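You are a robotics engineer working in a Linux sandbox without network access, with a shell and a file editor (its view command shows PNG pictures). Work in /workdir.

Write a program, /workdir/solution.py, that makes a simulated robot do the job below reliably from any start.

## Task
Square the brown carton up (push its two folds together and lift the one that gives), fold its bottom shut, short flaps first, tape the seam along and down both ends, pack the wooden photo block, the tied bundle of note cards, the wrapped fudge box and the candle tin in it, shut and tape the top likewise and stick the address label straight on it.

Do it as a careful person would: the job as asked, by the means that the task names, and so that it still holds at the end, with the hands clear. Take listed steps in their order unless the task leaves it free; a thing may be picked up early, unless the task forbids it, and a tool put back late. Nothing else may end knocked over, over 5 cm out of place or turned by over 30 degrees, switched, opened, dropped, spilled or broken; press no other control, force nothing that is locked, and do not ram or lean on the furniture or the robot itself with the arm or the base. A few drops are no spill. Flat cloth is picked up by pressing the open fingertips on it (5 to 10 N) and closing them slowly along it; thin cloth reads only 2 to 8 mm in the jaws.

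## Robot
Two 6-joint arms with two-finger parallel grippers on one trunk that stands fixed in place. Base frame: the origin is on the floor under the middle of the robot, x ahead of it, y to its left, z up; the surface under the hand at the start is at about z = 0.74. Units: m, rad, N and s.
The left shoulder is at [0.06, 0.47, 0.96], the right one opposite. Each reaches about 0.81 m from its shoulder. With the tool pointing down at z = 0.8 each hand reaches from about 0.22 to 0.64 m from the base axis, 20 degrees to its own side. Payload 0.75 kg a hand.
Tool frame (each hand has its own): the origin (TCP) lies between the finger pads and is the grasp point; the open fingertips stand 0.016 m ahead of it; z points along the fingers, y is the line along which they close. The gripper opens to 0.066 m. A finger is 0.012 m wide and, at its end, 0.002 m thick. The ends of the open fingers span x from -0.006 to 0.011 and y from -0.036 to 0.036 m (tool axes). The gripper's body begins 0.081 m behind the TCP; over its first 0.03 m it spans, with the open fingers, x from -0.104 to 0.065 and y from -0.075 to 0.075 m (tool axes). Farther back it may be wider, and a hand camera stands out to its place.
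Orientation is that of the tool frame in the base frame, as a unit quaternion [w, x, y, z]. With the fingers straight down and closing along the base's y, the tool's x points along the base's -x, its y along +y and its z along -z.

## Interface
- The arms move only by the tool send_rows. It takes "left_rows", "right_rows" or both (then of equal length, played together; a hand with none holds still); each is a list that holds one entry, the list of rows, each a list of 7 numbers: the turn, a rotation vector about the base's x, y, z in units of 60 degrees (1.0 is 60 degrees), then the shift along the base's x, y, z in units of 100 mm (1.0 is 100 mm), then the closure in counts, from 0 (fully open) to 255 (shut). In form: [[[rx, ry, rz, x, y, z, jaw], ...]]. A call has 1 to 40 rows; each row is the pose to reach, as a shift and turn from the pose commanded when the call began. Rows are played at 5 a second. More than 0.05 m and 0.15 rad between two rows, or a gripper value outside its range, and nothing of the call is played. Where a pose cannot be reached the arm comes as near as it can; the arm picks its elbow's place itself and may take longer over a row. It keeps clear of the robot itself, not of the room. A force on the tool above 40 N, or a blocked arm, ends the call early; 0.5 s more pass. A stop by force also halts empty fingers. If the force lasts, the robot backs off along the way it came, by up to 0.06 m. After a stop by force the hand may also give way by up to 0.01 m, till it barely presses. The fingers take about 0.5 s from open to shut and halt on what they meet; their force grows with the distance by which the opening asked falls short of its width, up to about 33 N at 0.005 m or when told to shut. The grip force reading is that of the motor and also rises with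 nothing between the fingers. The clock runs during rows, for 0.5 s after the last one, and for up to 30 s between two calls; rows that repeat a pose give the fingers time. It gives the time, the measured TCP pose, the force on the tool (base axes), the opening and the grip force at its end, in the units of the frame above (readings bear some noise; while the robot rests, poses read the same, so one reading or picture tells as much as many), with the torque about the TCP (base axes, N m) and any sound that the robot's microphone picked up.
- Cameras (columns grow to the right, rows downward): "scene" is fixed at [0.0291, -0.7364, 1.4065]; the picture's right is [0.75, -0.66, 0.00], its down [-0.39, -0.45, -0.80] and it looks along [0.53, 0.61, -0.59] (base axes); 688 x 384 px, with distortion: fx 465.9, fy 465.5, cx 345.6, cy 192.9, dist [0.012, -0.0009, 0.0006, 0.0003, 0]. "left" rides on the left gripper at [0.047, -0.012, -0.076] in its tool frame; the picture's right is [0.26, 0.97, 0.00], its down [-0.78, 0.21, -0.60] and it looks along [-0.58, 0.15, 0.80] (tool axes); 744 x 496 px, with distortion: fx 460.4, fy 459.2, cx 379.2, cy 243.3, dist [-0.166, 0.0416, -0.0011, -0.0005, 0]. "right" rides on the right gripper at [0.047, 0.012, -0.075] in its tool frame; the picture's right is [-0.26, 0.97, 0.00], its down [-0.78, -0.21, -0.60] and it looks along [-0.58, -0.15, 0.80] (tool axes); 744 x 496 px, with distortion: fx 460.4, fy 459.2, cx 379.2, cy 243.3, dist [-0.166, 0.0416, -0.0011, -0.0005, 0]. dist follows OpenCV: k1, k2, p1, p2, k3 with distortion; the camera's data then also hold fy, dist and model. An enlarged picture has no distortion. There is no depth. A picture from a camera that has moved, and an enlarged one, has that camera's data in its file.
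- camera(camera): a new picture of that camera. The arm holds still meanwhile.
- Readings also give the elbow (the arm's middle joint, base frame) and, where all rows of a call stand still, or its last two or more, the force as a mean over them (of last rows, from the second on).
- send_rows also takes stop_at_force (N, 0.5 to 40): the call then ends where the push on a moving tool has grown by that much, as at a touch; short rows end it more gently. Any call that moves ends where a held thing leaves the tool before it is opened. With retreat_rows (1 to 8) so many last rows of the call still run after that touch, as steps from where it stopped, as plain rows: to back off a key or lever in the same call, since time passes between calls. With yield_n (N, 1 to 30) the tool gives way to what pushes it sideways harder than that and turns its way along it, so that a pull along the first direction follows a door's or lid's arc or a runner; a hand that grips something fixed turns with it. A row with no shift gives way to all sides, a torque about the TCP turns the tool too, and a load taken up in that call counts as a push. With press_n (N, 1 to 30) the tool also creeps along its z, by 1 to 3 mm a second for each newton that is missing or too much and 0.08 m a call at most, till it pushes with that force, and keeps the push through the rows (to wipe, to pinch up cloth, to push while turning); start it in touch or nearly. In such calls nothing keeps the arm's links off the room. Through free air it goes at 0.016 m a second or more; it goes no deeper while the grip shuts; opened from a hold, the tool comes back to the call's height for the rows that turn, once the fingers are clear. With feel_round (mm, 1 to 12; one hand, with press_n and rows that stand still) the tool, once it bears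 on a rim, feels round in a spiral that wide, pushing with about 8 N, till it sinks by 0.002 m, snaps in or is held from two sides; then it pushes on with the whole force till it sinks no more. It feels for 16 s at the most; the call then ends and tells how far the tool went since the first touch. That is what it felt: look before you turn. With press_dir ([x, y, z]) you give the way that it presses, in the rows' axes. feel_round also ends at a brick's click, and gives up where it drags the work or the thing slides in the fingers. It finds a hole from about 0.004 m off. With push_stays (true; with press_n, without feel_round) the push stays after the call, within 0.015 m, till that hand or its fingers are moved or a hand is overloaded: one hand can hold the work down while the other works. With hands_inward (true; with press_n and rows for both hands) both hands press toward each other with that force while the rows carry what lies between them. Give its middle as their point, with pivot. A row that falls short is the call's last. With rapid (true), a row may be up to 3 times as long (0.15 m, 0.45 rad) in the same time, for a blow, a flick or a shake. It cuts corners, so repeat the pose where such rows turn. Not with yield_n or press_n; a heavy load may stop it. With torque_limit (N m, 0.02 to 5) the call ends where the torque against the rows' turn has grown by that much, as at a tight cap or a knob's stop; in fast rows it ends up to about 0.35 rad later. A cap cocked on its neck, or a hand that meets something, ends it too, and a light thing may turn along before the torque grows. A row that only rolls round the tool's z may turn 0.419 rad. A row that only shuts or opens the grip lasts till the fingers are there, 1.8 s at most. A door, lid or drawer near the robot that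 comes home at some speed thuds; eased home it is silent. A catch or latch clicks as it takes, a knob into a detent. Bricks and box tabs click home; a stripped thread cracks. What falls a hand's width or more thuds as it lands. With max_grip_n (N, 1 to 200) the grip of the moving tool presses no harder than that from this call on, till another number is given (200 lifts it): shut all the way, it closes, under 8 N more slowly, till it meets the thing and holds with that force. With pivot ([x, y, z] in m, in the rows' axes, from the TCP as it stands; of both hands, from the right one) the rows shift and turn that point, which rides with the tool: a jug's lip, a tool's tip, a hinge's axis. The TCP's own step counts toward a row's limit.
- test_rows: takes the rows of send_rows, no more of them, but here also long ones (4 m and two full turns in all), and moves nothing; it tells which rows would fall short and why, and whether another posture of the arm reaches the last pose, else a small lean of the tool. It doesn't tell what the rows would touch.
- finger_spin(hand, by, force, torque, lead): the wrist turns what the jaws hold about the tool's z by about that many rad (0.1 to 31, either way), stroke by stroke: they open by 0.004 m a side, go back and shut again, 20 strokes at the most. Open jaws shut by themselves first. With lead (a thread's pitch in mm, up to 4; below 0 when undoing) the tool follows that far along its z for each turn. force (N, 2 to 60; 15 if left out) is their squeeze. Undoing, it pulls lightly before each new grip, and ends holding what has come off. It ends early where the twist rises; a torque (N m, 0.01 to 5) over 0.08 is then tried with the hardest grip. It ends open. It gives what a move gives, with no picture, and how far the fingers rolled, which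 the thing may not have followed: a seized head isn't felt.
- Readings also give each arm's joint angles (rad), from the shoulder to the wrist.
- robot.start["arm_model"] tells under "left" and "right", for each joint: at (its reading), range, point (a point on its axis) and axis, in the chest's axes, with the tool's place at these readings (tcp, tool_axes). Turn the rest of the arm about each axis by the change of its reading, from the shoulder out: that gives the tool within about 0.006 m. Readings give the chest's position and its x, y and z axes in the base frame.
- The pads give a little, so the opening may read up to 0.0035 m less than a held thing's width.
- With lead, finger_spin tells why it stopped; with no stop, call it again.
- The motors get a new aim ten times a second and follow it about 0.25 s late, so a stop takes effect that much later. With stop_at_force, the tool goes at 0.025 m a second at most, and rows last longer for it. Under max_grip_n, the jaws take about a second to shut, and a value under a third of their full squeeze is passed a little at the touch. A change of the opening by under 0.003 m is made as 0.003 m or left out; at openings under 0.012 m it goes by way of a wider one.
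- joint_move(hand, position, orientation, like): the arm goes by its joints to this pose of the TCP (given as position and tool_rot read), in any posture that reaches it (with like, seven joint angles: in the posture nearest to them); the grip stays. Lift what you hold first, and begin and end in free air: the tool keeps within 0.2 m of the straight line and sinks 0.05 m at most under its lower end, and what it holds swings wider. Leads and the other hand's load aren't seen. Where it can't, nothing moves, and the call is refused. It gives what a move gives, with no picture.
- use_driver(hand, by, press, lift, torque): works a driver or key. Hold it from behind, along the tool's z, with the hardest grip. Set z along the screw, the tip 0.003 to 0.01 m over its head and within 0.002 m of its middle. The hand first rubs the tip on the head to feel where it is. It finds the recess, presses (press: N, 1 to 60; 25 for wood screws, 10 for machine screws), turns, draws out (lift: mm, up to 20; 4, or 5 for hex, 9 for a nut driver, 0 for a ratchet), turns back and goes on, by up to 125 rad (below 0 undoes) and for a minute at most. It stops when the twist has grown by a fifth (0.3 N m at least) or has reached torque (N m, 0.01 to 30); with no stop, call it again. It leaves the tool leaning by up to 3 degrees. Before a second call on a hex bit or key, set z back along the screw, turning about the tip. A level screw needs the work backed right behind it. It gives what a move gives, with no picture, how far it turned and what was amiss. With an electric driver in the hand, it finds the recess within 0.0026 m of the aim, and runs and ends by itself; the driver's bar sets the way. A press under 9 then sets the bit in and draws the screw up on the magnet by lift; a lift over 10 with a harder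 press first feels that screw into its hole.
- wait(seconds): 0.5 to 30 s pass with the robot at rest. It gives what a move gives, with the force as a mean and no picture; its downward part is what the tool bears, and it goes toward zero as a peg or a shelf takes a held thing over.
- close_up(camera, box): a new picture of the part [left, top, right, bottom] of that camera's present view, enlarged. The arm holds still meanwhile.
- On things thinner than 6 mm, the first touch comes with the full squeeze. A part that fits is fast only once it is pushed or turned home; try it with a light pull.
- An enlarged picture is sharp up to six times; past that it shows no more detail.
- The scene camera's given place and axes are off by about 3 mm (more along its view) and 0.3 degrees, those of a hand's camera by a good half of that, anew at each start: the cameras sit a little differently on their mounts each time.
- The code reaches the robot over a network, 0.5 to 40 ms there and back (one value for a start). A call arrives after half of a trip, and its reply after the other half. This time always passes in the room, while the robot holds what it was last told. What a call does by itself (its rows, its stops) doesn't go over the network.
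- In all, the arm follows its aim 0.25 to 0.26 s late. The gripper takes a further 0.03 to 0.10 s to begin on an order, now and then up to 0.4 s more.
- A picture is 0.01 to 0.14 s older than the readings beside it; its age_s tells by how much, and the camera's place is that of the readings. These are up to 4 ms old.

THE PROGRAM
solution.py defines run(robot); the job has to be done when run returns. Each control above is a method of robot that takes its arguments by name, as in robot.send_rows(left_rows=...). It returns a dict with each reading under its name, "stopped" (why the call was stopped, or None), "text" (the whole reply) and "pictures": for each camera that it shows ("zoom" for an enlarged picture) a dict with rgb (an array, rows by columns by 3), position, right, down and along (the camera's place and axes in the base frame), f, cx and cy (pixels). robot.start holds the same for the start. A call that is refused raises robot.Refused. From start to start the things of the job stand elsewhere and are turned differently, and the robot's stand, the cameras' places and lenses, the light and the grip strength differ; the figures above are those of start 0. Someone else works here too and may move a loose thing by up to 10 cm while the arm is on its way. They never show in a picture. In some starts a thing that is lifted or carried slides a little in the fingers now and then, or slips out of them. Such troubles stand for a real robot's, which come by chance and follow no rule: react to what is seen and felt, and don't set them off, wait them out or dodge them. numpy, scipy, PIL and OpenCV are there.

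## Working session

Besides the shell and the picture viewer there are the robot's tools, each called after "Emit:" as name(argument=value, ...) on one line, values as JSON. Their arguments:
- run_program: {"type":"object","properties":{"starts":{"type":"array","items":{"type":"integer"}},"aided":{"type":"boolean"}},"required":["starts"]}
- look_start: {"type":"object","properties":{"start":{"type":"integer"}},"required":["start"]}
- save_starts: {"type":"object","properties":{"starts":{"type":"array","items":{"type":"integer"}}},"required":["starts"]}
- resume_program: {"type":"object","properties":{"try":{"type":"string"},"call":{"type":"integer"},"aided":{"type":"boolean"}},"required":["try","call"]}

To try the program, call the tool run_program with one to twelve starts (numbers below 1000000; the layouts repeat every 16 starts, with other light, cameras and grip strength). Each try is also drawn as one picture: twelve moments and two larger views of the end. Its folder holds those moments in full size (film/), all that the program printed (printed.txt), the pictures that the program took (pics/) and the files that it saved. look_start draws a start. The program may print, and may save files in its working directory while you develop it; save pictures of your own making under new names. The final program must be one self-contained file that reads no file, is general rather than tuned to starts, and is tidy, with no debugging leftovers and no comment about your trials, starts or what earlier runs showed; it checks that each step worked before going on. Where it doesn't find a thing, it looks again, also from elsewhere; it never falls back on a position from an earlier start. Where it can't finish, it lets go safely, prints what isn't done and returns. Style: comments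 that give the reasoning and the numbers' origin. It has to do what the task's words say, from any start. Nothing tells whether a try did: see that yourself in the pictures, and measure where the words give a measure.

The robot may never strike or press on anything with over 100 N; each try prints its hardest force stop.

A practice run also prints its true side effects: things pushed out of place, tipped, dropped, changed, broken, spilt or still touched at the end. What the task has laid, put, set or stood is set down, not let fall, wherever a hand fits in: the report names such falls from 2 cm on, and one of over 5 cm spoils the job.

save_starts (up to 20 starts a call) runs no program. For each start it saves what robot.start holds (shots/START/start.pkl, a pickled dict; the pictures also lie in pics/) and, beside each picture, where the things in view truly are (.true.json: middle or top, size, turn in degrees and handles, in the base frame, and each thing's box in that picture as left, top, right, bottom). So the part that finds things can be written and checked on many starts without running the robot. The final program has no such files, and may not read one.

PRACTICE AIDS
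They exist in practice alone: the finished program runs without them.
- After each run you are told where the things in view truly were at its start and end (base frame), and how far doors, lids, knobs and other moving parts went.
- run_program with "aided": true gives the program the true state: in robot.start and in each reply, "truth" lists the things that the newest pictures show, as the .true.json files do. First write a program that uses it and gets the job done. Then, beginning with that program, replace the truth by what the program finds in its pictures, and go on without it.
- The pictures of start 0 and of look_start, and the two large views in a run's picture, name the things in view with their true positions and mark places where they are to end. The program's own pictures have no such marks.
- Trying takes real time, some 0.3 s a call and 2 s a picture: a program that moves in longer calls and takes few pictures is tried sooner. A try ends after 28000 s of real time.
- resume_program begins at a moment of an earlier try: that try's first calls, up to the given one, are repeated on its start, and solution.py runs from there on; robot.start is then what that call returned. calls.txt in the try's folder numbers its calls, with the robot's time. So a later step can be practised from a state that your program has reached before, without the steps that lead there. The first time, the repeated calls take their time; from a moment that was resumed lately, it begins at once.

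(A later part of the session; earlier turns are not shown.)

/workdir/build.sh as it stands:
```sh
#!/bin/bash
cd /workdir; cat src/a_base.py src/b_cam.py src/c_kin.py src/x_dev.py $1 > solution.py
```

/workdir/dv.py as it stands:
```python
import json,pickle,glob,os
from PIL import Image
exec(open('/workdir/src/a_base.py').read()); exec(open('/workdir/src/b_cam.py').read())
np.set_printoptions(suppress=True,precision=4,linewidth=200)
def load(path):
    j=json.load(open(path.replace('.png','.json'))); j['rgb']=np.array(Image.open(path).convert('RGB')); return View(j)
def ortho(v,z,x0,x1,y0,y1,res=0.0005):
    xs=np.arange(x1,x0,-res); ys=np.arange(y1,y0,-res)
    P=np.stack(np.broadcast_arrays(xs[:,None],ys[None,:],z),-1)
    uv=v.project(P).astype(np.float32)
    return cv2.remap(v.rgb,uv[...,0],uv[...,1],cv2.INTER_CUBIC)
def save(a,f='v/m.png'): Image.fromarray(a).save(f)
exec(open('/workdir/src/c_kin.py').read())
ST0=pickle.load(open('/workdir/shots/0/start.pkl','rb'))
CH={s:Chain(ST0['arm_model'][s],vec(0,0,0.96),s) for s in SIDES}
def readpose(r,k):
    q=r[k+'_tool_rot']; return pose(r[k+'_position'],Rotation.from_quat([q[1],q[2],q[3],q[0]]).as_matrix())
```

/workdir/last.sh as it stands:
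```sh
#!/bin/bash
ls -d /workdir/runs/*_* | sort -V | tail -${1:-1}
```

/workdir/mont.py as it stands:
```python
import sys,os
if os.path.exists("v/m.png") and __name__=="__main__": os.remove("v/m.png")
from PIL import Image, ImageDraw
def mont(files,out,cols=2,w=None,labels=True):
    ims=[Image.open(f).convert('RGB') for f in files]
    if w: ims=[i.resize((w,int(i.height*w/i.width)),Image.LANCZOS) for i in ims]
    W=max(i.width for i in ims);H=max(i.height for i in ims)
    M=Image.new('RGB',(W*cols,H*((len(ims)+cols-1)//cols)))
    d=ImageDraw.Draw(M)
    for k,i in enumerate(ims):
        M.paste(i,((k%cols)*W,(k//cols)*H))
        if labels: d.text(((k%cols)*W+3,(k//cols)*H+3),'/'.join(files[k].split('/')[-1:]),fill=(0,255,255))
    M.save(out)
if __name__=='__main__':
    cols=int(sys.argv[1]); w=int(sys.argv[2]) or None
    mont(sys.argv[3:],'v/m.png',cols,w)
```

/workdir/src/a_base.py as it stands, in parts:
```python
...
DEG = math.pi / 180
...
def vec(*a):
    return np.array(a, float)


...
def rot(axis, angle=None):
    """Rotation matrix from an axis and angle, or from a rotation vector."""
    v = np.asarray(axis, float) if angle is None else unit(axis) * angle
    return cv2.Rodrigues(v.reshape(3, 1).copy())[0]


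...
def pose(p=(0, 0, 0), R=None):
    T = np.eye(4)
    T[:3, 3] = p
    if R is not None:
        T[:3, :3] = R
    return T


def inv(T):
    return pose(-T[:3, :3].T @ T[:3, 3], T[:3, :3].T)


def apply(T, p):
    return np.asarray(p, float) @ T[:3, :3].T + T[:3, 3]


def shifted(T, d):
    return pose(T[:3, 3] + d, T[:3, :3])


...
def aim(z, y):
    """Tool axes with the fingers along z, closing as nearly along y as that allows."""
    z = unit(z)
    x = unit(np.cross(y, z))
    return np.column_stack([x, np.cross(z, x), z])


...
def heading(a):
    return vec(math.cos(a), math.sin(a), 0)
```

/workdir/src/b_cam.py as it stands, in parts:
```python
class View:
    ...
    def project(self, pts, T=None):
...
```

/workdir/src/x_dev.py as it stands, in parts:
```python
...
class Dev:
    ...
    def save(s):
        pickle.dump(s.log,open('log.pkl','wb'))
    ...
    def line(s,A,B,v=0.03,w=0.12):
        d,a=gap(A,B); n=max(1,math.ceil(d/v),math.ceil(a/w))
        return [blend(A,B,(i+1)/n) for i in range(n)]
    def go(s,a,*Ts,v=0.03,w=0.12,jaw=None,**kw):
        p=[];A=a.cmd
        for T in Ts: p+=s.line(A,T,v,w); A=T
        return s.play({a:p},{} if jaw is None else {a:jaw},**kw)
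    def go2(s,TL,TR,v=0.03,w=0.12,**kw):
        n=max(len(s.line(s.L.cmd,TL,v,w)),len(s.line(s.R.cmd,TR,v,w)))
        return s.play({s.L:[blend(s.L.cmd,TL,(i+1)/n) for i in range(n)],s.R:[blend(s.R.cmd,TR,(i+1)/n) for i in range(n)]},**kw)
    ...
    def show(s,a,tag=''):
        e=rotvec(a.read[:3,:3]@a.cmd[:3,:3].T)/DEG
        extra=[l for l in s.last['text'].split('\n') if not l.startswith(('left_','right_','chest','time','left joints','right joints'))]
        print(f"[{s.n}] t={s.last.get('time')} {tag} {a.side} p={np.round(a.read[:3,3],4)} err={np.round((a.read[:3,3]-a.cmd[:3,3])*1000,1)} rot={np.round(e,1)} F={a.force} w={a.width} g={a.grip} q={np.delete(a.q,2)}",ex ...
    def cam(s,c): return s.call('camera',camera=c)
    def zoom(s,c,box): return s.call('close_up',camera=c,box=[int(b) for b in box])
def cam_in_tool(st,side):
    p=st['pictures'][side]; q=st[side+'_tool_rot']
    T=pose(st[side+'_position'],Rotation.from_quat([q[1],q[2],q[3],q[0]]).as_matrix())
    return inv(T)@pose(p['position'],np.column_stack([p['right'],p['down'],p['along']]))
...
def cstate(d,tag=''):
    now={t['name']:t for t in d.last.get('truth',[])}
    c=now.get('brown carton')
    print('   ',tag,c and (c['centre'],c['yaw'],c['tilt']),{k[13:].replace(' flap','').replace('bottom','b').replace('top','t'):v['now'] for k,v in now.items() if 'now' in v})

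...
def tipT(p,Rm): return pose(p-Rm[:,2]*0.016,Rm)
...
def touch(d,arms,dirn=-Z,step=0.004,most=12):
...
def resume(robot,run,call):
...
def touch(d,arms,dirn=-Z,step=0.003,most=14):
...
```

```bash
cd /workdir; r=$(./last.sh); cut -c1-130 $r/out.txt;  python3 mont.py 4 380 $(ls $r/pics/*_left.png | tail -1) $(ls $r/pics/*_right.png | tail -1) $(ls $r/pics/*_scene.png | tail -6)
```

```text
touch right 1.1 [ 0.4194 -0.3216  0.7499] [-2.  -0.2  6.2]
touch left 0.0 [0.3709 0.0497 0.742 ] [-2.7  4.5 10. ]
[14] t=13.9  left p=[0.3693 0.0563 0.7568] err=[-0.6  4.8 -5.8] rot=[-0.2  1.5  0.4] F=[ 3.6 -4.6 -2.1] w=0.0659 g=0.1 q=[ 0.85   
[14] t=13.9  right p=[ 0.42   -0.3308  0.7642] err=[-6.   0.2 -0.8] rot=[0.4 2.7 0.6] F=[ 0.5  0.9 -1.4] w=0.0659 g=0.0 q=[ 0.103 
[15] t=15.3  left p=[0.3704 0.0467 0.7624] err=[-1.1  7.1 -0.2] rot=[-0.2  1.2  0. ] F=[-4.5  3.9  1.7] w=0.0659 g=0.0 q=[ 0.864  
[15] t=15.3  right p=[ 0.4196 -0.3173  0.7646] err=[-3.9 -4.2 -0.4] rot=[0.4 2.3 0.5] F=[ 3.5  0.5 -3. ] w=0.0659 g=0.0 q=[ 0.138 
     ([0.385, -0.064, 0.742], -81.0, 0) {'left wall': 2.0, 'right b': -0.0, 'left b': 0.0, 'left t': 0.0, 'back wall': 178.0, 'bac
[17] t=16.5  left p=[0.3702 0.0466 0.7624] err=[-1.3  7.  -0.2] rot=[-0.1  1.2  0. ] F=[-2.7  5.   3.5] w=0.0659 g=0.1 q=[ 0.864  
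[17] t=16.5  right p=[ 0.4178 -0.3074  0.7642] err=[-3.7 -8.1 -0.8] rot=[0.2 2.7 0.2] F=[ 1.6 -3.  -2.1] w=0.0659 g=0.0 q=[ 0.166 
     ([0.382, -0.056, 0.742], -79.0, 0) {'left wall': 2.0, 'right b': -0.0, 'left t': 0.0, 'left b': 0.0, 'back wall': 178.0, 'bac
0.12696173862460097
[21] t=18.0  right p=[ 0.416  -0.3055  0.7846] err=[-2.4 -7.7 -2.4] rot=[-0.   2.5 -0.1] F=[ 3.6 -2.9 -3.4] w=0.0659 g=0.1 q=[ 0.1
    10 ([0.383, -0.055, 0.747], -78.0, 3) {'left wall': 2.0, 'right wall': 2.0, 'right b': -0.0, 'left t': 0.0, 'left b': 0.0, 'ba
[23] t=20.2  right p=[ 0.4156 -0.2987  0.823 ] err=[ -0.7 -15.9  -5.5] rot=[-0.4  3.  -1.3] F=[ 0.8 -6.4 -2.8] w=0.0659 g=0.1 q=[ 
    30 ([0.383, -0.054, 0.758], -78.0, 9) {'left wall': 2.0, 'right wall': 2.0, 'right b': -0.0, 'left t': 0.0, 'left b': 0.0, 'ba
[25] t=23.2  right p=[ 0.4238 -0.2804  0.8688] err=[ 13.9 -43.6  -6.1] rot=[-1.9  1.9 -2.6] F=[  0.4 -21.7   4.1] w=0.0659 g=0.0 q
    60 ([0.386, -0.048, 0.771], -78.0, 17) {'left wall': 2.1, 'right wall': 2.0, 'left t': 0.0, 'right b': -0.0, 'left b': 0.0, 'b
  stopped: stopped in row 7 (right hand): the arm was blocked (hand on something outside); the commanded pose is now the measured 
[27] t=25.2  right p=[ 0.4342 -0.2731  0.882 ] err=[0. 0. 0.] rot=[0. 0. 0.] F=[ 3.9 -1.7  0.2] w=0.0659 g=0.1 q=[ 0.265  0.312  1
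    90 ([0.391, -0.054, 0.742], -77.0, 0) {'left wall': 2.0, 'left t': 0.1, 'left b': 0.1, 'front t': -0.0, 'front b': -0.0, 'righ
```

View /workdir/v/m.png

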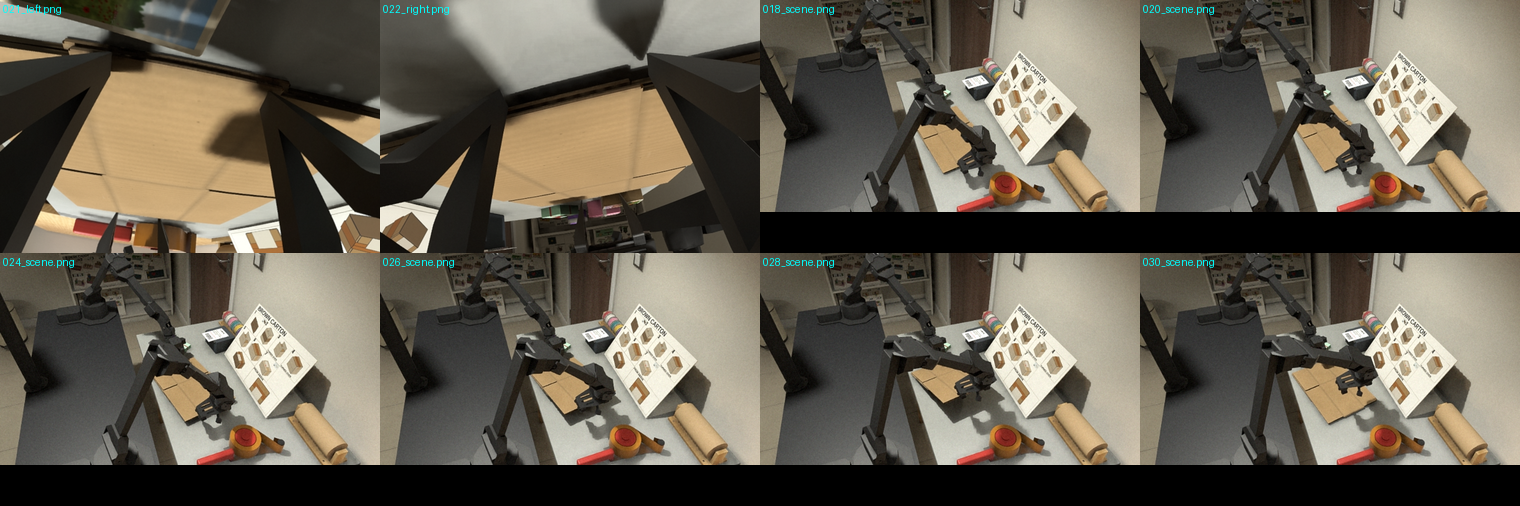

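```bash
cd /workdir; cat > e2.py <<'E'
def run(robot):
    d=Dev(robot); R=d.R; L=d.L
    try: main(d,L,R)
    finally: d.save()
def main(d,L,R):
    c=d.truth['brown carton']; c0=np.array(c['centre']); c0[2]=0.74
    ex=heading(c['yaw']*DEG); ey=np.cross(Z,ex)
    lf=c0-0.1*ex; hinge=c0+0.1*ex+Z*0.003; rf=c0+0.24*ex
    tl=15*DEG; tr=20*DEG
    RL=aim(ex*math.sin(tl)-Z*math.cos(tl),-ex); RR=aim(-ex*math.sin(tr)-Z*math.cos(tr),-ex)
    L.jaw=R.jaw=255
    d.go2(tipT(lf-0.015*ex+0.1*Z,RL),tipT(rf+0.02*ex+0.1*Z,RR))
    d.go2(tipT(lf-0.015*ex+0.012*Z,RL),tipT(rf+0.02*ex+0.010*Z,RR))
    touch(d,[L,R])
    d.go2(shifted(L.cmd,0.003*Z),shifted(R.cmd,0.005*Z)); d.show(L); d.show(R)
    d.go(R,shifted(R.cmd,-0.035*ex),v=0.005); d.show(L); d.show(R); d.cam('scene'); cstate(d)
    d.cam('left'); d.cam('right')
    for k in range(3):
        d.go(R,shifted(R.cmd,-0.012*ex),v=0.004); d.show(L); d.show(R); d.cam('scene'); cstate(d)
    for k in range(4):
        d.go(R,shifted(R.cmd,0.008*Z),v=0.004); d.show(L); d.show(R); d.cam('scene'); cstate(d)
    d.cam('left'); d.cam('right')
E
./build.sh e2.py
```

```text
(no output)
```

Emit:
run_program(starts=[7], aided=true)

```text
start 7: the program ran to its end; ended at 21 s after 30 calls; force stops 0; side effects: parcel back is still touched; parcel left is still touched; gift block is still touched; picture: runs/008_start7/film.png
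truly, at the start (base frame, m): brown carton middle [0.386, -0.067, 0.742], turned -82.0 degrees; wooden photo block middle [0.324, 0.089, 0.752], turned -87.0 degrees; brown carton inside top [0.345, -0.073, 0.813], turned -82.0 degrees; tied bundle of note cards middle [0.449, 0.167, 0.75], turned -148.0 degrees; wrapped fudge box middle [0.354, 0.162, 0.757], turned -88.0 degrees; candle tin middle [0.413, 0.276, 0.757], turned 54.0 degrees; address label middle [0.611, 0.119, 0.815], turned -84.0 degrees; brown carton left bottom flap middle [0.303, -0.048, 0.748], turned to 0.0 degrees (shut 90.0, open 0.0); brown carton front bottom flap middle [0.303, -0.079, 0.742], turned to 0.0 degrees (shut 90.0, open 0.0); brown carton left wall middle [0.382, -0.037, 0.748], turned to 2.0 degrees (shut 90.0, open 0.0); brown carton back bottom flap middle [0.324, -0.217, 0.751], turned to 0.0 degrees (shut 90.0, open 0.0); brown carton back wall middle [0.407, -0.205, 0.751], turned to 178.0 degrees (shut 90.0, open 0.0); brown carton right bottom flap middle [0.332, -0.246, 0.744], turned to -0.0 degrees (shut 90.0, open 0.0); brown carton right wall middle [0.411, -0.235, 0.744], turned to 2.0 degrees (shut 90.0, open 0.0); brown carton left top flap middle [0.461, -0.025, 0.748], turned to 0.0 degrees (shut 90.0, open 0.0); brown carton front top flap middle [0.469, -0.054, 0.742], turned to 0.0 degrees (shut 90.0, open 0.0)
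truly, at the end (base frame, m): brown carton middle [0.39, -0.051, 0.748], turned -81.0 degrees; wooden photo block middle [0.324, 0.091, 0.752], turned -86.0 degrees; tied bundle of note cards middle [0.449, 0.167, 0.75], turned -148.0 degrees; wrapped fudge box middle [0.354, 0.162, 0.757], turned -88.0 degrees; address label middle [0.611, 0.119, 0.815], turned -84.0 degrees; brown carton left wall middle [0.385, -0.021, 0.753], turned to 2.0 degrees (shut 90.0, open 0.0); brown carton right wall middle [0.416, -0.219, 0.761], turned to 2.0 degrees (shut 90.0, open 0.0); brown carton right bottom flap middle [0.336, -0.231, 0.761], turned to -0.0 degrees (shut 90.0, open 0.0); brown carton left bottom flap middle [0.306, -0.033, 0.753], turned to 0.0 degrees (shut 90.0, open 0.0); brown carton back wall middle [0.411, -0.189, 0.766], turned to 178.0 degrees (shut 90.0, open 0.0); brown carton left top flap middle [0.465, -0.009, 0.753], turned to 0.0 degrees (shut 90.0, open 0.0); brown carton right top flap middle [0.495, -0.207, 0.761], turned to -0.0 degrees (shut 90.0, open 0.0); brown carton back bottom flap middle [0.328, -0.201, 0.766], turned to 0.0 degrees (shut 90.0, open 0.0); brown carton front bottom flap middle [0.307, -0.064, 0.748], turned to 0.0 degrees (shut 90.0, open 0.0); brown carton back top flap middle [0.494, -0.176, 0.766], turned to 0.0 degrees (shut 90.0, open 0.0); red tape gun middle [0.453, -0.47, 0.769], turned 1.0 degrees
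truly, parts that move: brown carton left bottom flap turns from 90 (shut) to 0 (open) degrees: 0 at the start, 0 to 0 on the way, 0 at the end; brown carton front bottom flap turns from 90 (shut) to 0 (open) degrees: 0 at the start, 0 to 0 on the way, 0 at the end; brown carton left wall turns from 90 (shut) to 0 (open) degrees: 2 at the start, 2 to 2 on the way, 2 at the end; brown carton back bottom flap turns from 90 (shut) to 0 (open) degrees: 0 at the start, 0 to 0 on the way, 0 at the end; brown carton back wall turns from 90 (shut) to 0 (open) degrees: 178 at the start, 178 to 178 on the way, 178 at the end; brown carton right bottom flap turns from 90 (shut) to 0 (open) degrees: -0 at the start, -0 to -0 on the way, -0 at the end; brown carton right wall turns from 90 (shut) to 0 (open) degrees: 2 at the start, 2 to 2 on the way, 2 at the end; brown carton left top flap turns from 90 (shut) to 0 (open) degrees: 0 at the start, 0 to 0 on the way, 0 at the end
```

```bash
cd /workdir; r=$(./last.sh); cut -c1-110 $r/out.txt;  python3 mont.py 3 480 $(ls $r/pics/*_left.png | tail -2) $(ls $r/pics/*_scene.png | tail -4 | head -1) $(ls $r/pics/*_right.png | tail -2) $(ls $r/pics/*_scene.png | tail -1)
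```

```text
touch right 1.8 [ 0.4195 -0.3217  0.7439] [-1.6 -0.3  7.1]
touch left 0.0 [0.3691 0.0498 0.7384] [-1.2  4.4 10.1]
[10] t=9.7  left p=[0.3682 0.0538 0.7538] err=[-1.2  2.8  4.3] rot=[ 0.5 -0.6  0.1] F=[-3.4  3.4 10.2] w=0.0 g
[10] t=9.7  right p=[ 0.4203 -0.3275  0.7587] err=[-2.6  2.4  3.7] rot=[ 1.4  0.  -0.3] F=[1.3 1.  2.4] w=0.0 
[11] t=11.7  left p=[0.3682 0.0539 0.7539] err=[-1.2  2.9  4.4] rot=[ 0.5 -0.5  0.1] F=[-2.7  4.9  7. ] w=0.0 
[11] t=11.7  right p=[ 0.414  -0.3042  0.7587] err=[-4.1 -9.   3.7] rot=[ 0.8  0.6 -0.9] F=[-5.2 -4.7  4.5] w=
     ([0.386, -0.056, 0.742], -82.0, 0) {'left wall': 2.0, 'right b': -0.0, 'left b': 0.0, 'back wall': 178.0,
[15] t=13.2  left p=[0.3683 0.0539 0.7538] err=[-1.1  2.9  4.3] rot=[ 0.5 -0.5  0.1] F=[-2.1  3.4  7.9] w=0.0 
[15] t=13.2  right p=[ 0.4143 -0.304   0.7587] err=[ -2.1 -20.7   3.7] rot=[ 0.6  0.7 -2.1] F=[ -6.2 -12.3   9
     ([0.387, -0.056, 0.742], -82.0, 0) {'left wall': 2.0, 'right wall': 2.0, 'right b': -0.0, 'left b': 0.0, 
[17] t=14.6  left p=[0.3684 0.0544 0.7538] err=[-1.   3.4  4.3] rot=[ 0.5 -0.5  0.1] F=[-2.9  5.7  9.8] w=0.0 
[17] t=14.6  right p=[ 0.4182 -0.3026  0.7586] err=[  3.5 -31.1   3.6] rot=[ 0.3  0.5 -3. ] F=[ -6.7 -15.5   9
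     ([0.388, -0.055, 0.742], -82.0, 0) {'left wall': 2.0, 'right wall': 2.0, 'right b': -0.0, 'left b': 0.0, 
[19] t=16.0  left p=[0.3695 0.0561 0.7538] err=[0.1 5.1 4.3] rot=[ 0.6 -0.2  0.4] F=[-2.5  6.5 12.7] w=0.0 g=2
[19] t=16.0  right p=[ 0.4211 -0.301   0.7586] err=[  8.  -41.4   3.6] rot=[-0.2  0.4 -3.8] F=[ -6.2 -23.9  12
     ([0.389, -0.053, 0.742], -81.0, 0) {'left wall': 2.0, 'right wall': 2.0, 'right b': -0.0, 'left b': 0.0, 
[21] t=17.2  left p=[0.37   0.0575 0.7538] err=[0.6 6.5 4.3] rot=[ 0.6 -0.1  0.6] F=[-4.2  9.4 14. ] w=0.0 g=2
[21] t=17.2  right p=[ 0.4222 -0.2995  0.7586] err=[  9.1 -39.9  -4.4] rot=[-0.4  0.3 -4.1] F=[  1.6 -17.5  -1
     ([0.39, -0.051, 0.742], -81.0, 0) {'left wall': 2.0, 'right wall': 2.0, 'right b': -0.0, 'left b': 0.0, '
[23] t=18.4  left p=[0.3701 0.0577 0.7538] err=[0.7 6.7 4.3] rot=[ 0.6 -0.1  0.6] F=[-2.4  8.5 12.5] w=0.0 g=2
[23] t=18.4  right p=[ 0.4201 -0.299   0.7646] err=[  7.  -39.4  -6.4] rot=[-0.6  0.7 -3.7] F=[  3.7 -17.1  -4
     ([0.39, -0.051, 0.743], -81.0, 1) {'left wall': 2.0, 'right wall': 2.0, 'right b': -0.0, 'left b': 0.0, '
[25] t=19.7  left p=[0.3701 0.0578 0.7538] err=[0.7 6.8 4.3] rot=[ 0.6 -0.1  0.6] F=[-3.   7.7 12. ] w=0.0 g=2
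[25] t=19.7  right p=[ 0.4208 -0.2983  0.7726] err=[  7.7 -38.7  -6.4] rot=[-0.6  0.7 -3.8] F=[  4.4 -16.4  -2
     ([0.39, -0.051, 0.746], -81.0, 2) {'left wall': 2.0, 'right wall': 2.0, 'right b': -0.0, 'left b': 0.0, '
[27] t=20.9  left p=[0.3701 0.0578 0.7538] err=[0.7 6.8 4.3] rot=[ 0.6 -0.1  0.6] F=[-2.7  7.1 11.6] w=0.0 g=2
[27] t=20.9  right p=[ 0.4207 -0.2976  0.7809] err=[  7.6 -38.   -6.1] rot=[-0.6  0.6 -3.7] F=[  5.4 -15.8  -1
     ([0.39, -0.051, 0.748], -81.0, 4) {'left wall': 2.0, 'right wall': 2.0, 'right b': -0.0, 'left b': 0.0, '
```

View /workdir/v/m.png

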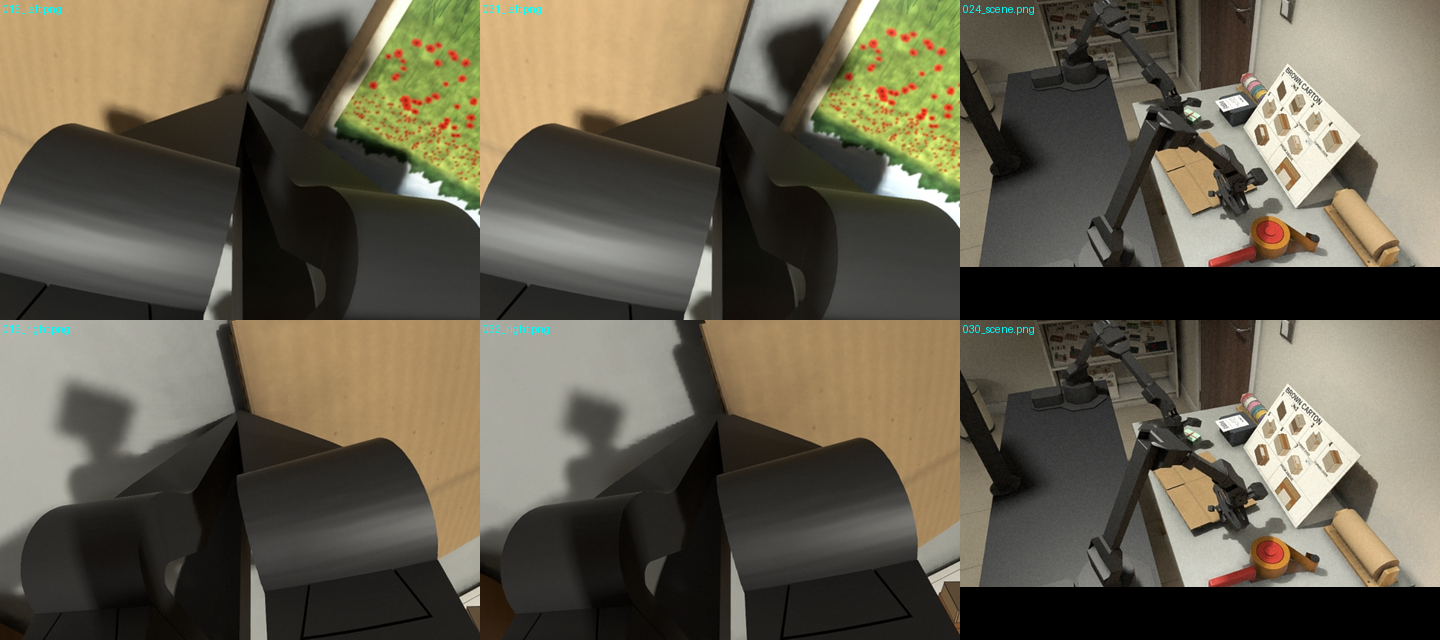

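```bash
cd /workdir; cat >> src/x_dev.py <<'E'
def run(robot):
    d=resume(robot,*RESUME) if RESUME else Dev(robot)
    try: main(d,d.L,d.R)
    finally: d.save()
RESUME=None
def cframe(d):
    c=d.truth['brown carton']; c0=np.array(c['centre']); c0[2]=0.74
    ex=heading(c['yaw']*DEG); return c0,ex,np.cross(Z,ex)
E
cat > e2.py <<'E'
RESUME=('008_start7',23)
def main(d,L,R):
    c0,ex,ey=cframe(d)
    for k in range(5):
        d.go2(shifted(L.cmd,0.004*ex),shifted(R.cmd,-0.01*ex),v=0.004); d.show(L); d.show(R); d.cam('scene'); cstate(d)
    d.cam('left'); d.cam('right')
E
./build.sh e2.py; tail -9 runs/008_start7/calls.txt
```

```text
22 17.3 s camera
23 18.4 s send_rows
24 18.5 s camera
25 19.7 s send_rows
26 19.7 s camera
27 20.9 s send_rows
28 20.9 s camera
29 21.0 s camera
30 21.0 s camera
```

Emit:
resume_program(try="008_start7", call=23, aided=true)

```text
start 7: the program ran to its end; ended at 24 s after 12 calls; force stops 0; side effects: parcel is still touched; parcel back is still touched; parcel left is still touched; picture: runs/009_start7/film.png
truly, at the start (base frame, m): brown carton middle [0.386, -0.067, 0.742], turned -82.0 degrees; wooden photo block middle [0.324, 0.089, 0.752], turned -87.0 degrees; brown carton inside top [0.345, -0.073, 0.813], turned -82.0 degrees; tied bundle of note cards middle [0.449, 0.167, 0.75], turned -148.0 degrees; wrapped fudge box middle [0.354, 0.162, 0.757], turned -88.0 degrees; candle tin middle [0.413, 0.276, 0.757], turned 54.0 degrees; address label middle [0.611, 0.119, 0.815], turned -84.0 degrees; brown carton left bottom flap middle [0.303, -0.048, 0.748], turned to 0.0 degrees (shut 90.0, open 0.0); brown carton front bottom flap middle [0.303, -0.079, 0.742], turned to 0.0 degrees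 (shut 90.0, open 0.0); brown carton left wall middle [0.382, -0.037, 0.748], turned to 2.0 degrees (shut 90.0, open 0.0); brown carton back bottom flap middle [0.324, -0.217, 0.751], turned to 0.0 degrees (shut 90.0, open 0.0); brown carton back wall middle [0.407, -0.205, 0.751], turned to 178.0 degrees (shut 90.0, open 0.0); brown carton right bottom flap middle [0.332, -0.246, 0.744], turned to -0.0 degrees (shut 90.0, open 0.0); brown carton right wall middle [0.411, -0.235, 0.744], turned to 2.0 degrees (shut 90.0, open 0.0); brown carton left top flap middle [0.461, -0.025, 0.748], turned to 0.0 degrees (shut 90.0, open 0.0); brown carton front top flap middle [0.469, -0.054, 0.742], turned to 0.0 degrees (shut 90.0, open 0.0)
truly, at the end (base frame, m): brown carton middle [0.394, -0.047, 0.742], turned -80.0 degrees; wooden photo block middle [0.325, 0.093, 0.752], turned -84.0 degrees; tied bundle of note cards middle [0.449, 0.167, 0.75], turned -148.0 degrees; wrapped fudge box middle [0.354, 0.162, 0.757], turned -88.0 degrees; address label middle [0.611, 0.119, 0.815], turned -84.0 degrees; brown carton left wall middle [0.389, -0.018, 0.748], turned to 2.0 degrees (shut 90.0, open 0.0); brown carton right wall middle [0.422, -0.215, 0.744], turned to 2.0 degrees (shut 90.0, open 0.0); brown carton right bottom flap middle [0.344, -0.228, 0.744], turned to -0.0 degrees (shut 90.0, open 0.0); brown carton left bottom flap middle [0.31, -0.031, 0.748], turned to 0.0 degrees (shut 90.0, open 0.0); brown carton back wall middle [0.417, -0.185, 0.75], turned to 178.0 degrees (shut 90.0, open 0.0); brown carton left top flap middle [0.468, -0.004, 0.748], turned to 0.0 degrees (shut 90.0, open 0.0); brown carton right top flap middle [0.501, -0.202, 0.744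], turned to -0.0 degrees (shut 90.0, open 0.0); brown carton back bottom flap middle [0.335, -0.199, 0.75], turned to 0.0 degrees (shut 90.0, open 0.0); brown carton front bottom flap middle [0.311, -0.062, 0.742], turned to 0.0 degrees (shut 90.0, open 0.0); brown carton back top flap middle [0.5, -0.171, 0.75], turned to 0.0 degrees (shut 90.0, open 0.0); red tape gun middle [0.453, -0.47, 0.769], turned 1.0 degrees
truly, parts that move: brown carton left bottom flap turns from 90 (shut) to 0 (open) degrees: 0 at the start, 0 to 0 on the way, 0 at the end; brown carton front bottom flap turns from 90 (shut) to 0 (open) degrees: 0 at the start, 0 to 0 on the way, 0 at the end; brown carton left wall turns from 90 (shut) to 0 (open) degrees: 2 at the start, 2 to 2 on the way, 2 at the end; brown carton back bottom flap turns from 90 (shut) to 0 (open) degrees: 0 at the start, 0 to 0 on the way, 0 at the end; brown carton back wall turns from 90 (shut) to 0 (open) degrees: 178 at the start, 178 to 178 on the way, 178 at the end; brown carton right bottom flap turns from 90 (shut) to 0 (open) degrees: -0 at the start, -0 to -0 on the way, -0 at the end; brown carton right wall turns from 90 (shut) to 0 (open) degrees: 2 at the start, 2 to 2 on the way, 2 at the end; brown carton left top flap turns from 90 (shut) to 0 (open) degrees: 0 at the start, 0 to 0 on the way, 0 at the end
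```

```bash
cd /workdir; r=$(./last.sh); echo $r; cut -c1-130 $r/out.txt; cat $r/calls.txt | tail -14 | tr '\n' ';'
```

```text
/workdir/runs/009_start7
[24] t=19.6  left p=[0.3713 0.0602 0.7539] err=[ 1.3 13.2  4.4] rot=[1.1 0.  0.6] F=[-8.8 15.9 15.3] w=0.0 g=25.0 q=[0.873 0.733 1
[24] t=19.6  right p=[ 0.42   -0.2969  0.7645] err=[  8.5 -47.2  -6.5] rot=[-0.8  0.9 -4.3] F=[  2.6 -20.9  -1.2] w=0.0 g=25.3 q=[
     ([0.391, -0.049, 0.743], -82.0, 1) {'left wall': 2.0, 'right b': -0.0, 'left b': 0.0, 'back wall': 178.0, 'left t': 0.0, 'rig
[26] t=20.8  left p=[0.3719 0.0612 0.754 ] err=[ 1.2 18.1  4.5] rot=[1.6 0.4 0.6] F=[-12.6  23.3  20.2] w=0.0 g=25.2 q=[0.871 0.73
[26] t=20.8  right p=[ 0.4245 -0.2957  0.7667] err=[ 14.6 -55.9  -4.3] rot=[-1.   0.6 -5.3] F=[  0.6 -26.1   0.8] w=0.0 g=25.8 q=[
     ([0.392, -0.048, 0.744], -81.0, 1) {'left wall': 2.0, 'right b': -0.0, 'left b': 0.0, 'back wall': 178.0, 'left t': 0.0, 'rig
  stopped: stopped in row 3 (right hand): the arm was blocked; the commanded pose is now the measured one
[28] t=21.9  left p=[0.372  0.0609 0.7541] err=[0. 0. 0.] rot=[0. 0. 0.] F=[-0.9  0.9  5.6] w=0.0 g=26.1 q=[0.871 0.74  1.529 0.19
[28] t=21.9  right p=[ 0.4278 -0.2958  0.7674] err=[0. 0. 0.] rot=[0. 0. 0.] F=[1.4 0.4 0.7] w=0.0 g=25.8 q=[ 0.288  0.518  1.95  
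     ([0.393, -0.048, 0.742], -80.0, 0) {'left wall': 2.0, 'right b': -0.0, 'left b': 0.0, 'back wall': 178.0, 'left t': 0.0, 'rig
[30] t=23.1  left p=[0.3719 0.0609 0.7541] err=[-0.7  4.   0. ] rot=[0. 0. 0.] F=[-3.3  5.7  3. ] w=0.0 g=25.7 q=[0.871 0.74  1.52
[30] t=23.1  right p=[ 0.4275 -0.295   0.7671] err=[ 1.3 -9.1 -0.3] rot=[-0.1  0.1 -0.7] F=[-2.3 -4.3  2.5] w=0.0 g=25.9 q=[ 0.293
     ([0.393, -0.048, 0.742], -80.0, 0) {'left wall': 2.0, 'right b': -0.0, 'left b': 0.0, 'back wall': 178.0, 'left t': 0.0, 'rig
[32] t=24.3  left p=[0.3724 0.0611 0.7542] err=[-0.9  8.1  0.1] rot=[ 0.7  0.4 -0.1] F=[-8.7 14.1  7.3] w=0.0 g=25.8 q=[0.871 0.74
[32] t=24.3  right p=[ 0.4279 -0.2946  0.7668] err=[  3.2 -18.6  -0.6] rot=[-0.6  0.1 -1.5] F=[-1.7 -9.1  3. ] w=0.0 g=26.0 q=[ 0.
     ([0.394, -0.047, 0.742], -80.0, 0) {'left wall': 2.0, 'right b': -0.0, 'left b': 0.0, 'back wall': 178.0, 'left t': 0.0, 'rig
22 17.3 s camera;23 18.4 s send_rows;24 19.6 s send_rows;25 19.6 s camera;26 20.8 s send_rows;27 20.9 s camera;28 21.9 s send_rows;29 22.0 s camera;30 23.1 s send_rows;31 23.2 s camera;32 24.3 s send_rows;33 24.4 s camera;34 24.4 s camera;35 24.5 s camera;
```

```bash
cd /workdir; cat > e2.py <<'E'
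def main(d,L,R):
    down=aim(-Z,Y)
    C=cam_in_tool(d.robot.start,'right')
    # right camera level, looking along +y at the left hand, fingers pointing up-forward out of the way
    Rc=np.column_stack([-X,Z,Y])
    Tc=pose(vec(0.33,-0.20,1.03),Rc)
    d.go(R,Tc@inv(C)); d.show(R)
    for yaw in (0,-90):
        d.go(L,pose(vec(0.33,0.12,0.93),rot(Z,yaw*DEG)@down)); d.show(L)
        d.cam('right'); d.zoom('right',[260,30,500,190])
E
./build.sh e2.py
```

```text
(no output)
```

Emit:
run_program(starts=[7])

```text
start 7: the program ran to its end; ended at 10 s after 7 calls; force stops 0; side effects: none; picture: runs/010_start7/film.png
truly, at the start (base frame, m): brown carton middle [0.386, -0.067, 0.742], turned -82.0 degrees; wooden photo block middle [0.324, 0.089, 0.752], turned -87.0 degrees; brown carton inside top [0.345, -0.073, 0.813], turned -82.0 degrees; tied bundle of note cards middle [0.449, 0.167, 0.75], turned -148.0 degrees; wrapped fudge box middle [0.354, 0.162, 0.757], turned -88.0 degrees; candle tin middle [0.413, 0.276, 0.757], turned 54.0 degrees; address label middle [0.611, 0.119, 0.815], turned -84.0 degrees; brown carton left bottom flap middle [0.303, -0.048, 0.748], turned to 0.0 degrees (shut 90.0, open 0.0); brown carton front bottom flap middle [0.303, -0.079, 0.742], turned to 0.0 degrees (shut 90.0, open 0.0); brown carton left wall middle [0.382, -0.037, 0.748], turned to 2.0 degrees (shut 90.0, open 0.0); brown carton back bottom flap middle [0.324, -0.217, 0.751], turned to 0.0 degrees (shut 90.0, open 0.0); brown carton back wall middle [0.407, -0.205, 0.751], turned to 178.0 degrees (shut 90.0, open 0.0); brown carton right bottom flap middle [0.332, -0.246, 0.744], turned to -0.0 degrees (shut 90.0, open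 0.0); brown carton right wall middle [0.411, -0.235, 0.744], turned to 2.0 degrees (shut 90.0, open 0.0); brown carton left top flap middle [0.461, -0.025, 0.748], turned to 0.0 degrees (shut 90.0, open 0.0); brown carton front top flap middle [0.469, -0.054, 0.742], turned to 0.0 degrees (shut 90.0, open 0.0)
truly, at the end (base frame, m): wooden photo block middle [0.324, 0.089, 0.752], turned -87.0 degrees; brown carton inside top [0.345, -0.073, 0.813], turned -82.0 degrees; tied bundle of note cards middle [0.449, 0.167, 0.75], turned -148.0 degrees; wrapped fudge box middle [0.354, 0.162, 0.757], turned -88.0 degrees; candle tin middle [0.413, 0.276, 0.757], turned 54.0 degrees; address label middle [0.611, 0.119, 0.815], turned -84.0 degrees; brown carton left wall middle [0.382, -0.037, 0.748], turned to 2.0 degrees (shut 90.0, open 0.0); brown carton left bottom flap middle [0.303, -0.048, 0.748], turned to 0.0 degrees (shut 90.0, open 0.0); brown carton left top flap middle [0.461, -0.025, 0.748], turned to 0.0 degrees (shut 90.0, open 0.0); brown carton front bottom flap middle [0.303, -0.079, 0.742], turned to 0.0 degrees (shut 90.0, open 0.0); brown carton back bottom flap middle [0.324, -0.217, 0.751], turned to 0.0 degrees (shut 90.0, open 0.0); brown carton front top flap middle [0.469, -0.054, 0.742], turned to 0.0 degrees (shut 90.0, open 0.0); brown carton back wall middle [0.407, -0.205, 0.751], turned to 178.0 degrees (shut 90.0, open 0.0); brown carton right bottom flap middle [0.332, -0.246, 0.744], turned to -0.0 degrees (shut 90.0, open 0.0); brown carton right wall middle [0.411, -0.235, 0.744], turned to 2.0 degrees (shut 90.0, open 0.0); brown carton back top flap middle [0.49, -0.193, 0.751], turned to 0.0 degrees (shut 90.0, open 0.0)
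truly, parts that move: brown carton left bottom flap turns from 90 (shut) to 0 (open) degrees: 0 at the start, 0 to 0 on the way, 0 at the end; brown carton front bottom flap turns from 90 (shut) to 0 (open) degrees: 0 at the start, 0 to 0 on the way, 0 at the end; brown carton left wall turns from 90 (shut) to 0 (open) degrees: 2 at the start, 2 to 2 on the way, 2 at the end; brown carton back bottom flap turns from 90 (shut) to 0 (open) degrees: 0 at the start, 0 to 0 on the way, 0 at the end; brown carton back wall turns from 90 (shut) to 0 (open) degrees: 178 at the start, 178 to 178 on the way, 178 at the end; brown carton right bottom flap turns from 90 (shut) to 0 (open) degrees: -0 at the start, -0 to -0 on the way, -0 at the end; brown carton right wall turns from 90 (shut) to 0 (open) degrees: 2 at the start, 2 to 2 on the way, 2 at the end; brown carton left top flap turns from 90 (shut) to 0 (open) degrees: 0 at the start, 0 to 0 on the way, 0 at the end
```

```bash
cd /workdir; r=$(./last.sh); cut -c1-130 $r/out.txt; cat > g.py <<E
from dv import *
log=pickle.load(open('$r/log.pkl','rb'))
fs=sorted(glob.glob('$r/pics/*_right.png'))[1:]; zs=sorted(glob.glob('$r/pics/*_zoom.png'))
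Ts=[readpose(l[2],'left') for l in log if l[1][0]=='send_rows' and 'left_rows' in l[1][1]]
out=[]
for f,T,ax in zip(fs,Ts,(0,1)):
    v=load(f); res=0.0004
    a=np.arange(-0.13,0.13,res); z=np.arange(-0.24,0.04,res)
    P=np.zeros((len(z),len(a),3)); P[...,ax]=a[None]; P[...,2]=z[:,None]
    if ax==0: P[...,1]=-0.033
    uv=v.project(apply(T,P)).astype(np.float32); im=cv2.remap(v.rgb,uv[...,0],uv[...,1],cv2.INTER_CUBIC)
    im=(255*(im/255.)**0.5).astype(np.uint8)
    for g in np.arange(-0.12,0.13,0.02): cv2.line(im,(int((g+0.13)/res),0),(int((g+0.13)/res),999),(0,160,255) if abs(g)>1e-4 else (255,0,0),1)
    for g in np.arange(-0.24,0.04,0.02): cv2.line(im,(0,int((g+0.24)/res)),(999,int((g+0.24)/res)),(0,160,255) if abs(g)>1e-4 else (255,0,0),1)
    out.append(im)
save(np.hstack(out))
E
python3 g.py
```

```text
[1] t=4.0  right p=[ 0.3276 -0.1094  1.0285] err=[-2.8  0.7  4.4] rot=[-0.4  1.2  1.2] F=[-1.4 -0.9  0.9] w=0.0659 g=0.0 q=[ 0.634
[2] t=5.9  left p=[0.3264 0.1243 0.9296] err=[-3.6  4.3 -0.4] rot=[ 0.7 -0.1 -0.1] F=[-3.1  4.2 -0.1] w=0.0659 g=0.2 q=[ 0.918  0.
[5] t=9.4  left p=[0.3265 0.1233 0.9303] err=[-3.5  3.3  0.3] rot=[0.1 1.4 0.3] F=[-3.8  4.2 -0.9] w=0.0659 g=0.1 q=[ 0.908  0.339
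```

View /workdir/v/m.png

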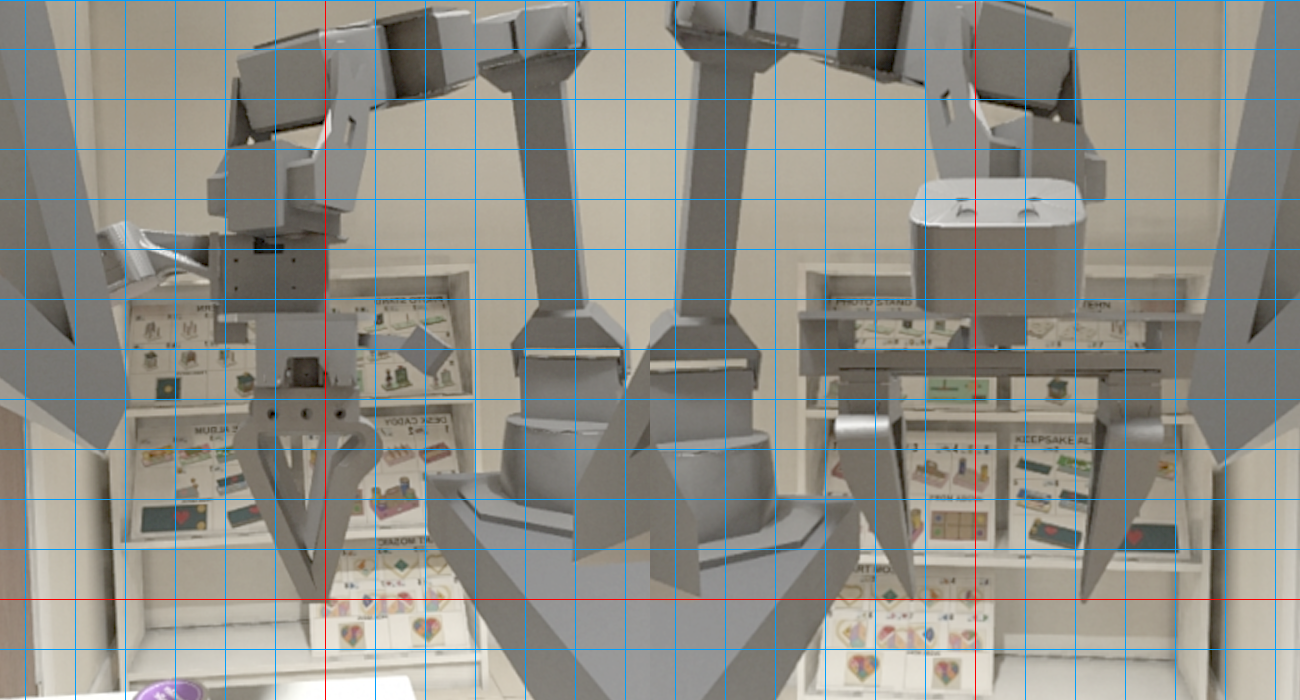

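```bash
cd /workdir; cat > e2.py <<'E'
def main(d,L,R):
    c0,ex,ey=cframe(d)
    lf=c0-0.1*ex; hinge=c0+0.1*ex+Z*0.003; rf=c0+0.24*ex
    tl=33*DEG; tr=35*DEG
    RL=aim(ex*math.sin(tl)-Z*math.cos(tl),-ex); RR=aim(-ex*math.sin(tr)-Z*math.cos(tr),-ex)
    L.jaw=R.jaw=255
    d.go2(tipT(lf-0.015*ex+0.1*Z,RL),tipT(rf+0.02*ex+0.1*Z,RR))
    d.go2(tipT(lf-0.015*ex+0.012*Z,RL),tipT(rf+0.02*ex+0.010*Z,RR))
    touch(d,[L,R])
    z0=R.read[2,3]
    d.go2(shifted(L.cmd,0.003*Z),shifted(R.cmd,0.012*Z))
    for k in range(5):
        e=z0+0.006-R.read[2,3]
        if e<0.0007: break
        d.go(R,shifted(R.cmd,e*Z))
    d.show(L); d.show(R)
    d.go(R,shifted(R.cmd,-0.035*ex),v=0.005); d.show(L); d.show(R); d.cam('scene'); cstate(d)
    d.cam('left'); d.cam('right')
    for k in range(3):
        d.go(R,shifted(R.cmd,-0.012*ex+0.004*Z),v=0.004); d.show(L); d.show(R); d.cam('scene'); cstate(d)
    for k in range(3):
        d.go(R,shifted(R.cmd,0.008*Z),v=0.004); d.show(L); d.show(R); d.cam('scene'); cstate(d)
    d.cam('left'); d.cam('right')
E
./build.sh e2.py
```

```text
(no output)
```

Emit:
run_program(starts=[9], aided=true)

```text
start 9: the program ran to its end; ended at 18 s after 25 calls; force stops 1, the hardest at 40 N; side effects: none; picture: runs/011_start9/film.png
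truly, at the start (base frame, m): brown carton middle [0.45, -0.099, 0.742], turned -90.0 degrees; wooden photo block middle [0.352, 0.093, 0.752], turned -87.0 degrees; brown carton inside top [0.408, -0.099, 0.813], turned -90.0 degrees; tied bundle of note cards middle [0.443, 0.129, 0.75], turned 171.0 degrees; wrapped fudge box middle [0.34, 0.181, 0.757], turned 23.0 degrees; candle tin middle [0.315, 0.275, 0.757], turned 67.0 degrees; address label middle [0.598, 0.122, 0.815], turned -73.0 degrees; brown carton front bottom flap middle [0.366, -0.099, 0.742], turned to 0.0 degrees (shut 90.0, open 0.0); brown carton left bottom flap middle [0.37, -0.069, 0.748], turned to 0.0 degrees (shut 90.0, open 0.0); brown carton left wall middle [0.45, -0.068, 0.748], turned to 2.0 degrees (shut 90.0, open 0.0); brown carton back bottom flap middle [0.367, -0.239, 0.751], turned to 0.0 degrees (shut 90.0, open 0.0); brown carton back wall middle [0.451, -0.238, 0.751], turned to 178.0 degrees (shut 90.0, open 0.0); brown carton right bottom flap middle [0.371, -0.269, 0.744], turned to -0.0 degrees (shut 90.0, open 0.0); brown carton right wall middle [0.451, -0.269, 0.744], turned to 2.0 degrees (shut 90.0, open 0.0); brown carton left top flap middle [0.53, -0.068, 0.748], turned to 0.0 degrees (shut 90.0, open 0.0); brown carton front top flap middle [0.534, -0.098, 0.742], turned to 0.0 degrees (shut 90.0, open 0.0)
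truly, at the end (base frame, m): brown carton middle [0.45, -0.099, 0.742], turned -90.0 degrees; wooden photo block middle [0.352, 0.093, 0.752], turned -87.0 degrees; brown carton inside top [0.408, -0.099, 0.813], turned -90.0 degrees; tied bundle of note cards middle [0.443, 0.129, 0.75], turned 171.0 degrees; wrapped fudge box middle [0.34, 0.181, 0.757], turned 23.0 degrees; address label middle [0.598, 0.122, 0.815], turned -73.0 degrees; brown carton right wall middle [0.451, -0.269, 0.744], turned to 2.0 degrees (shut 90.0, open 0.0); brown carton left wall middle [0.45, -0.068, 0.748], turned to 2.0 degrees (shut 90.0, open 0.0); brown carton back wall middle [0.451, -0.238, 0.751], turned to 178.0 degrees (shut 90.0, open 0.0); brown carton left bottom flap middle [0.37, -0.069, 0.748], turned to 0.0 degrees (shut 90.0, open 0.0); brown carton right top flap middle [0.531, -0.268, 0.744], turned to -0.0 degrees (shut 90.0, open 0.0); brown carton right bottom flap middle [0.371, -0.269, 0.744], turned to -0.0 degrees (shut 90.0, open 0.0); brown carton left top flap middle [0.53, -0.068, 0.748], turned to 0.0 degrees (shut 90.0, open 0.0); brown carton back top flap middle [0.535, -0.238, 0.751], turned to 0.0 degrees (shut 90.0, open 0.0); brown carton back bottom flap middle [0.367, -0.239, 0.751], turned to 0.0 degrees (shut 90.0, open 0.0); brown carton front bottom flap middle [0.366, -0.099, 0.742], turned to 0.0 degrees (shut 90.0, open 0.0)
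truly, parts that move: brown carton front bottom flap turns from 90 (shut) to 0 (open) degrees: 0 at the start, 0 to 0 on the way, 0 at the end; brown carton left bottom flap turns from 90 (shut) to 0 (open) degrees: 0 at the start, 0 to 0 on the way, 0 at the end; brown carton left wall turns from 90 (shut) to 0 (open) degrees: 2 at the start, 2 to 2 on the way, 2 at the end; brown carton back bottom flap turns from 90 (shut) to 0 (open) degrees: 0 at the start, 0 to 0 on the way, 0 at the end; brown carton back wall turns from 90 (shut) to 0 (open) degrees: 178 at the start, 178 to 178 on the way, 178 at the end; brown carton right bottom flap turns from 90 (shut) to 0 (open) degrees: -0 at the start, -0 to -0 on the way, -0 at the end; brown carton right wall turns from 90 (shut) to 0 (open) degrees: 2 at the start, 2 to 2 on the way, 2 at the end; brown carton left top flap turns from 90 (shut) to 0 (open) degrees: 0 at the start, 0 to 0 on the way, 0 at the end
```

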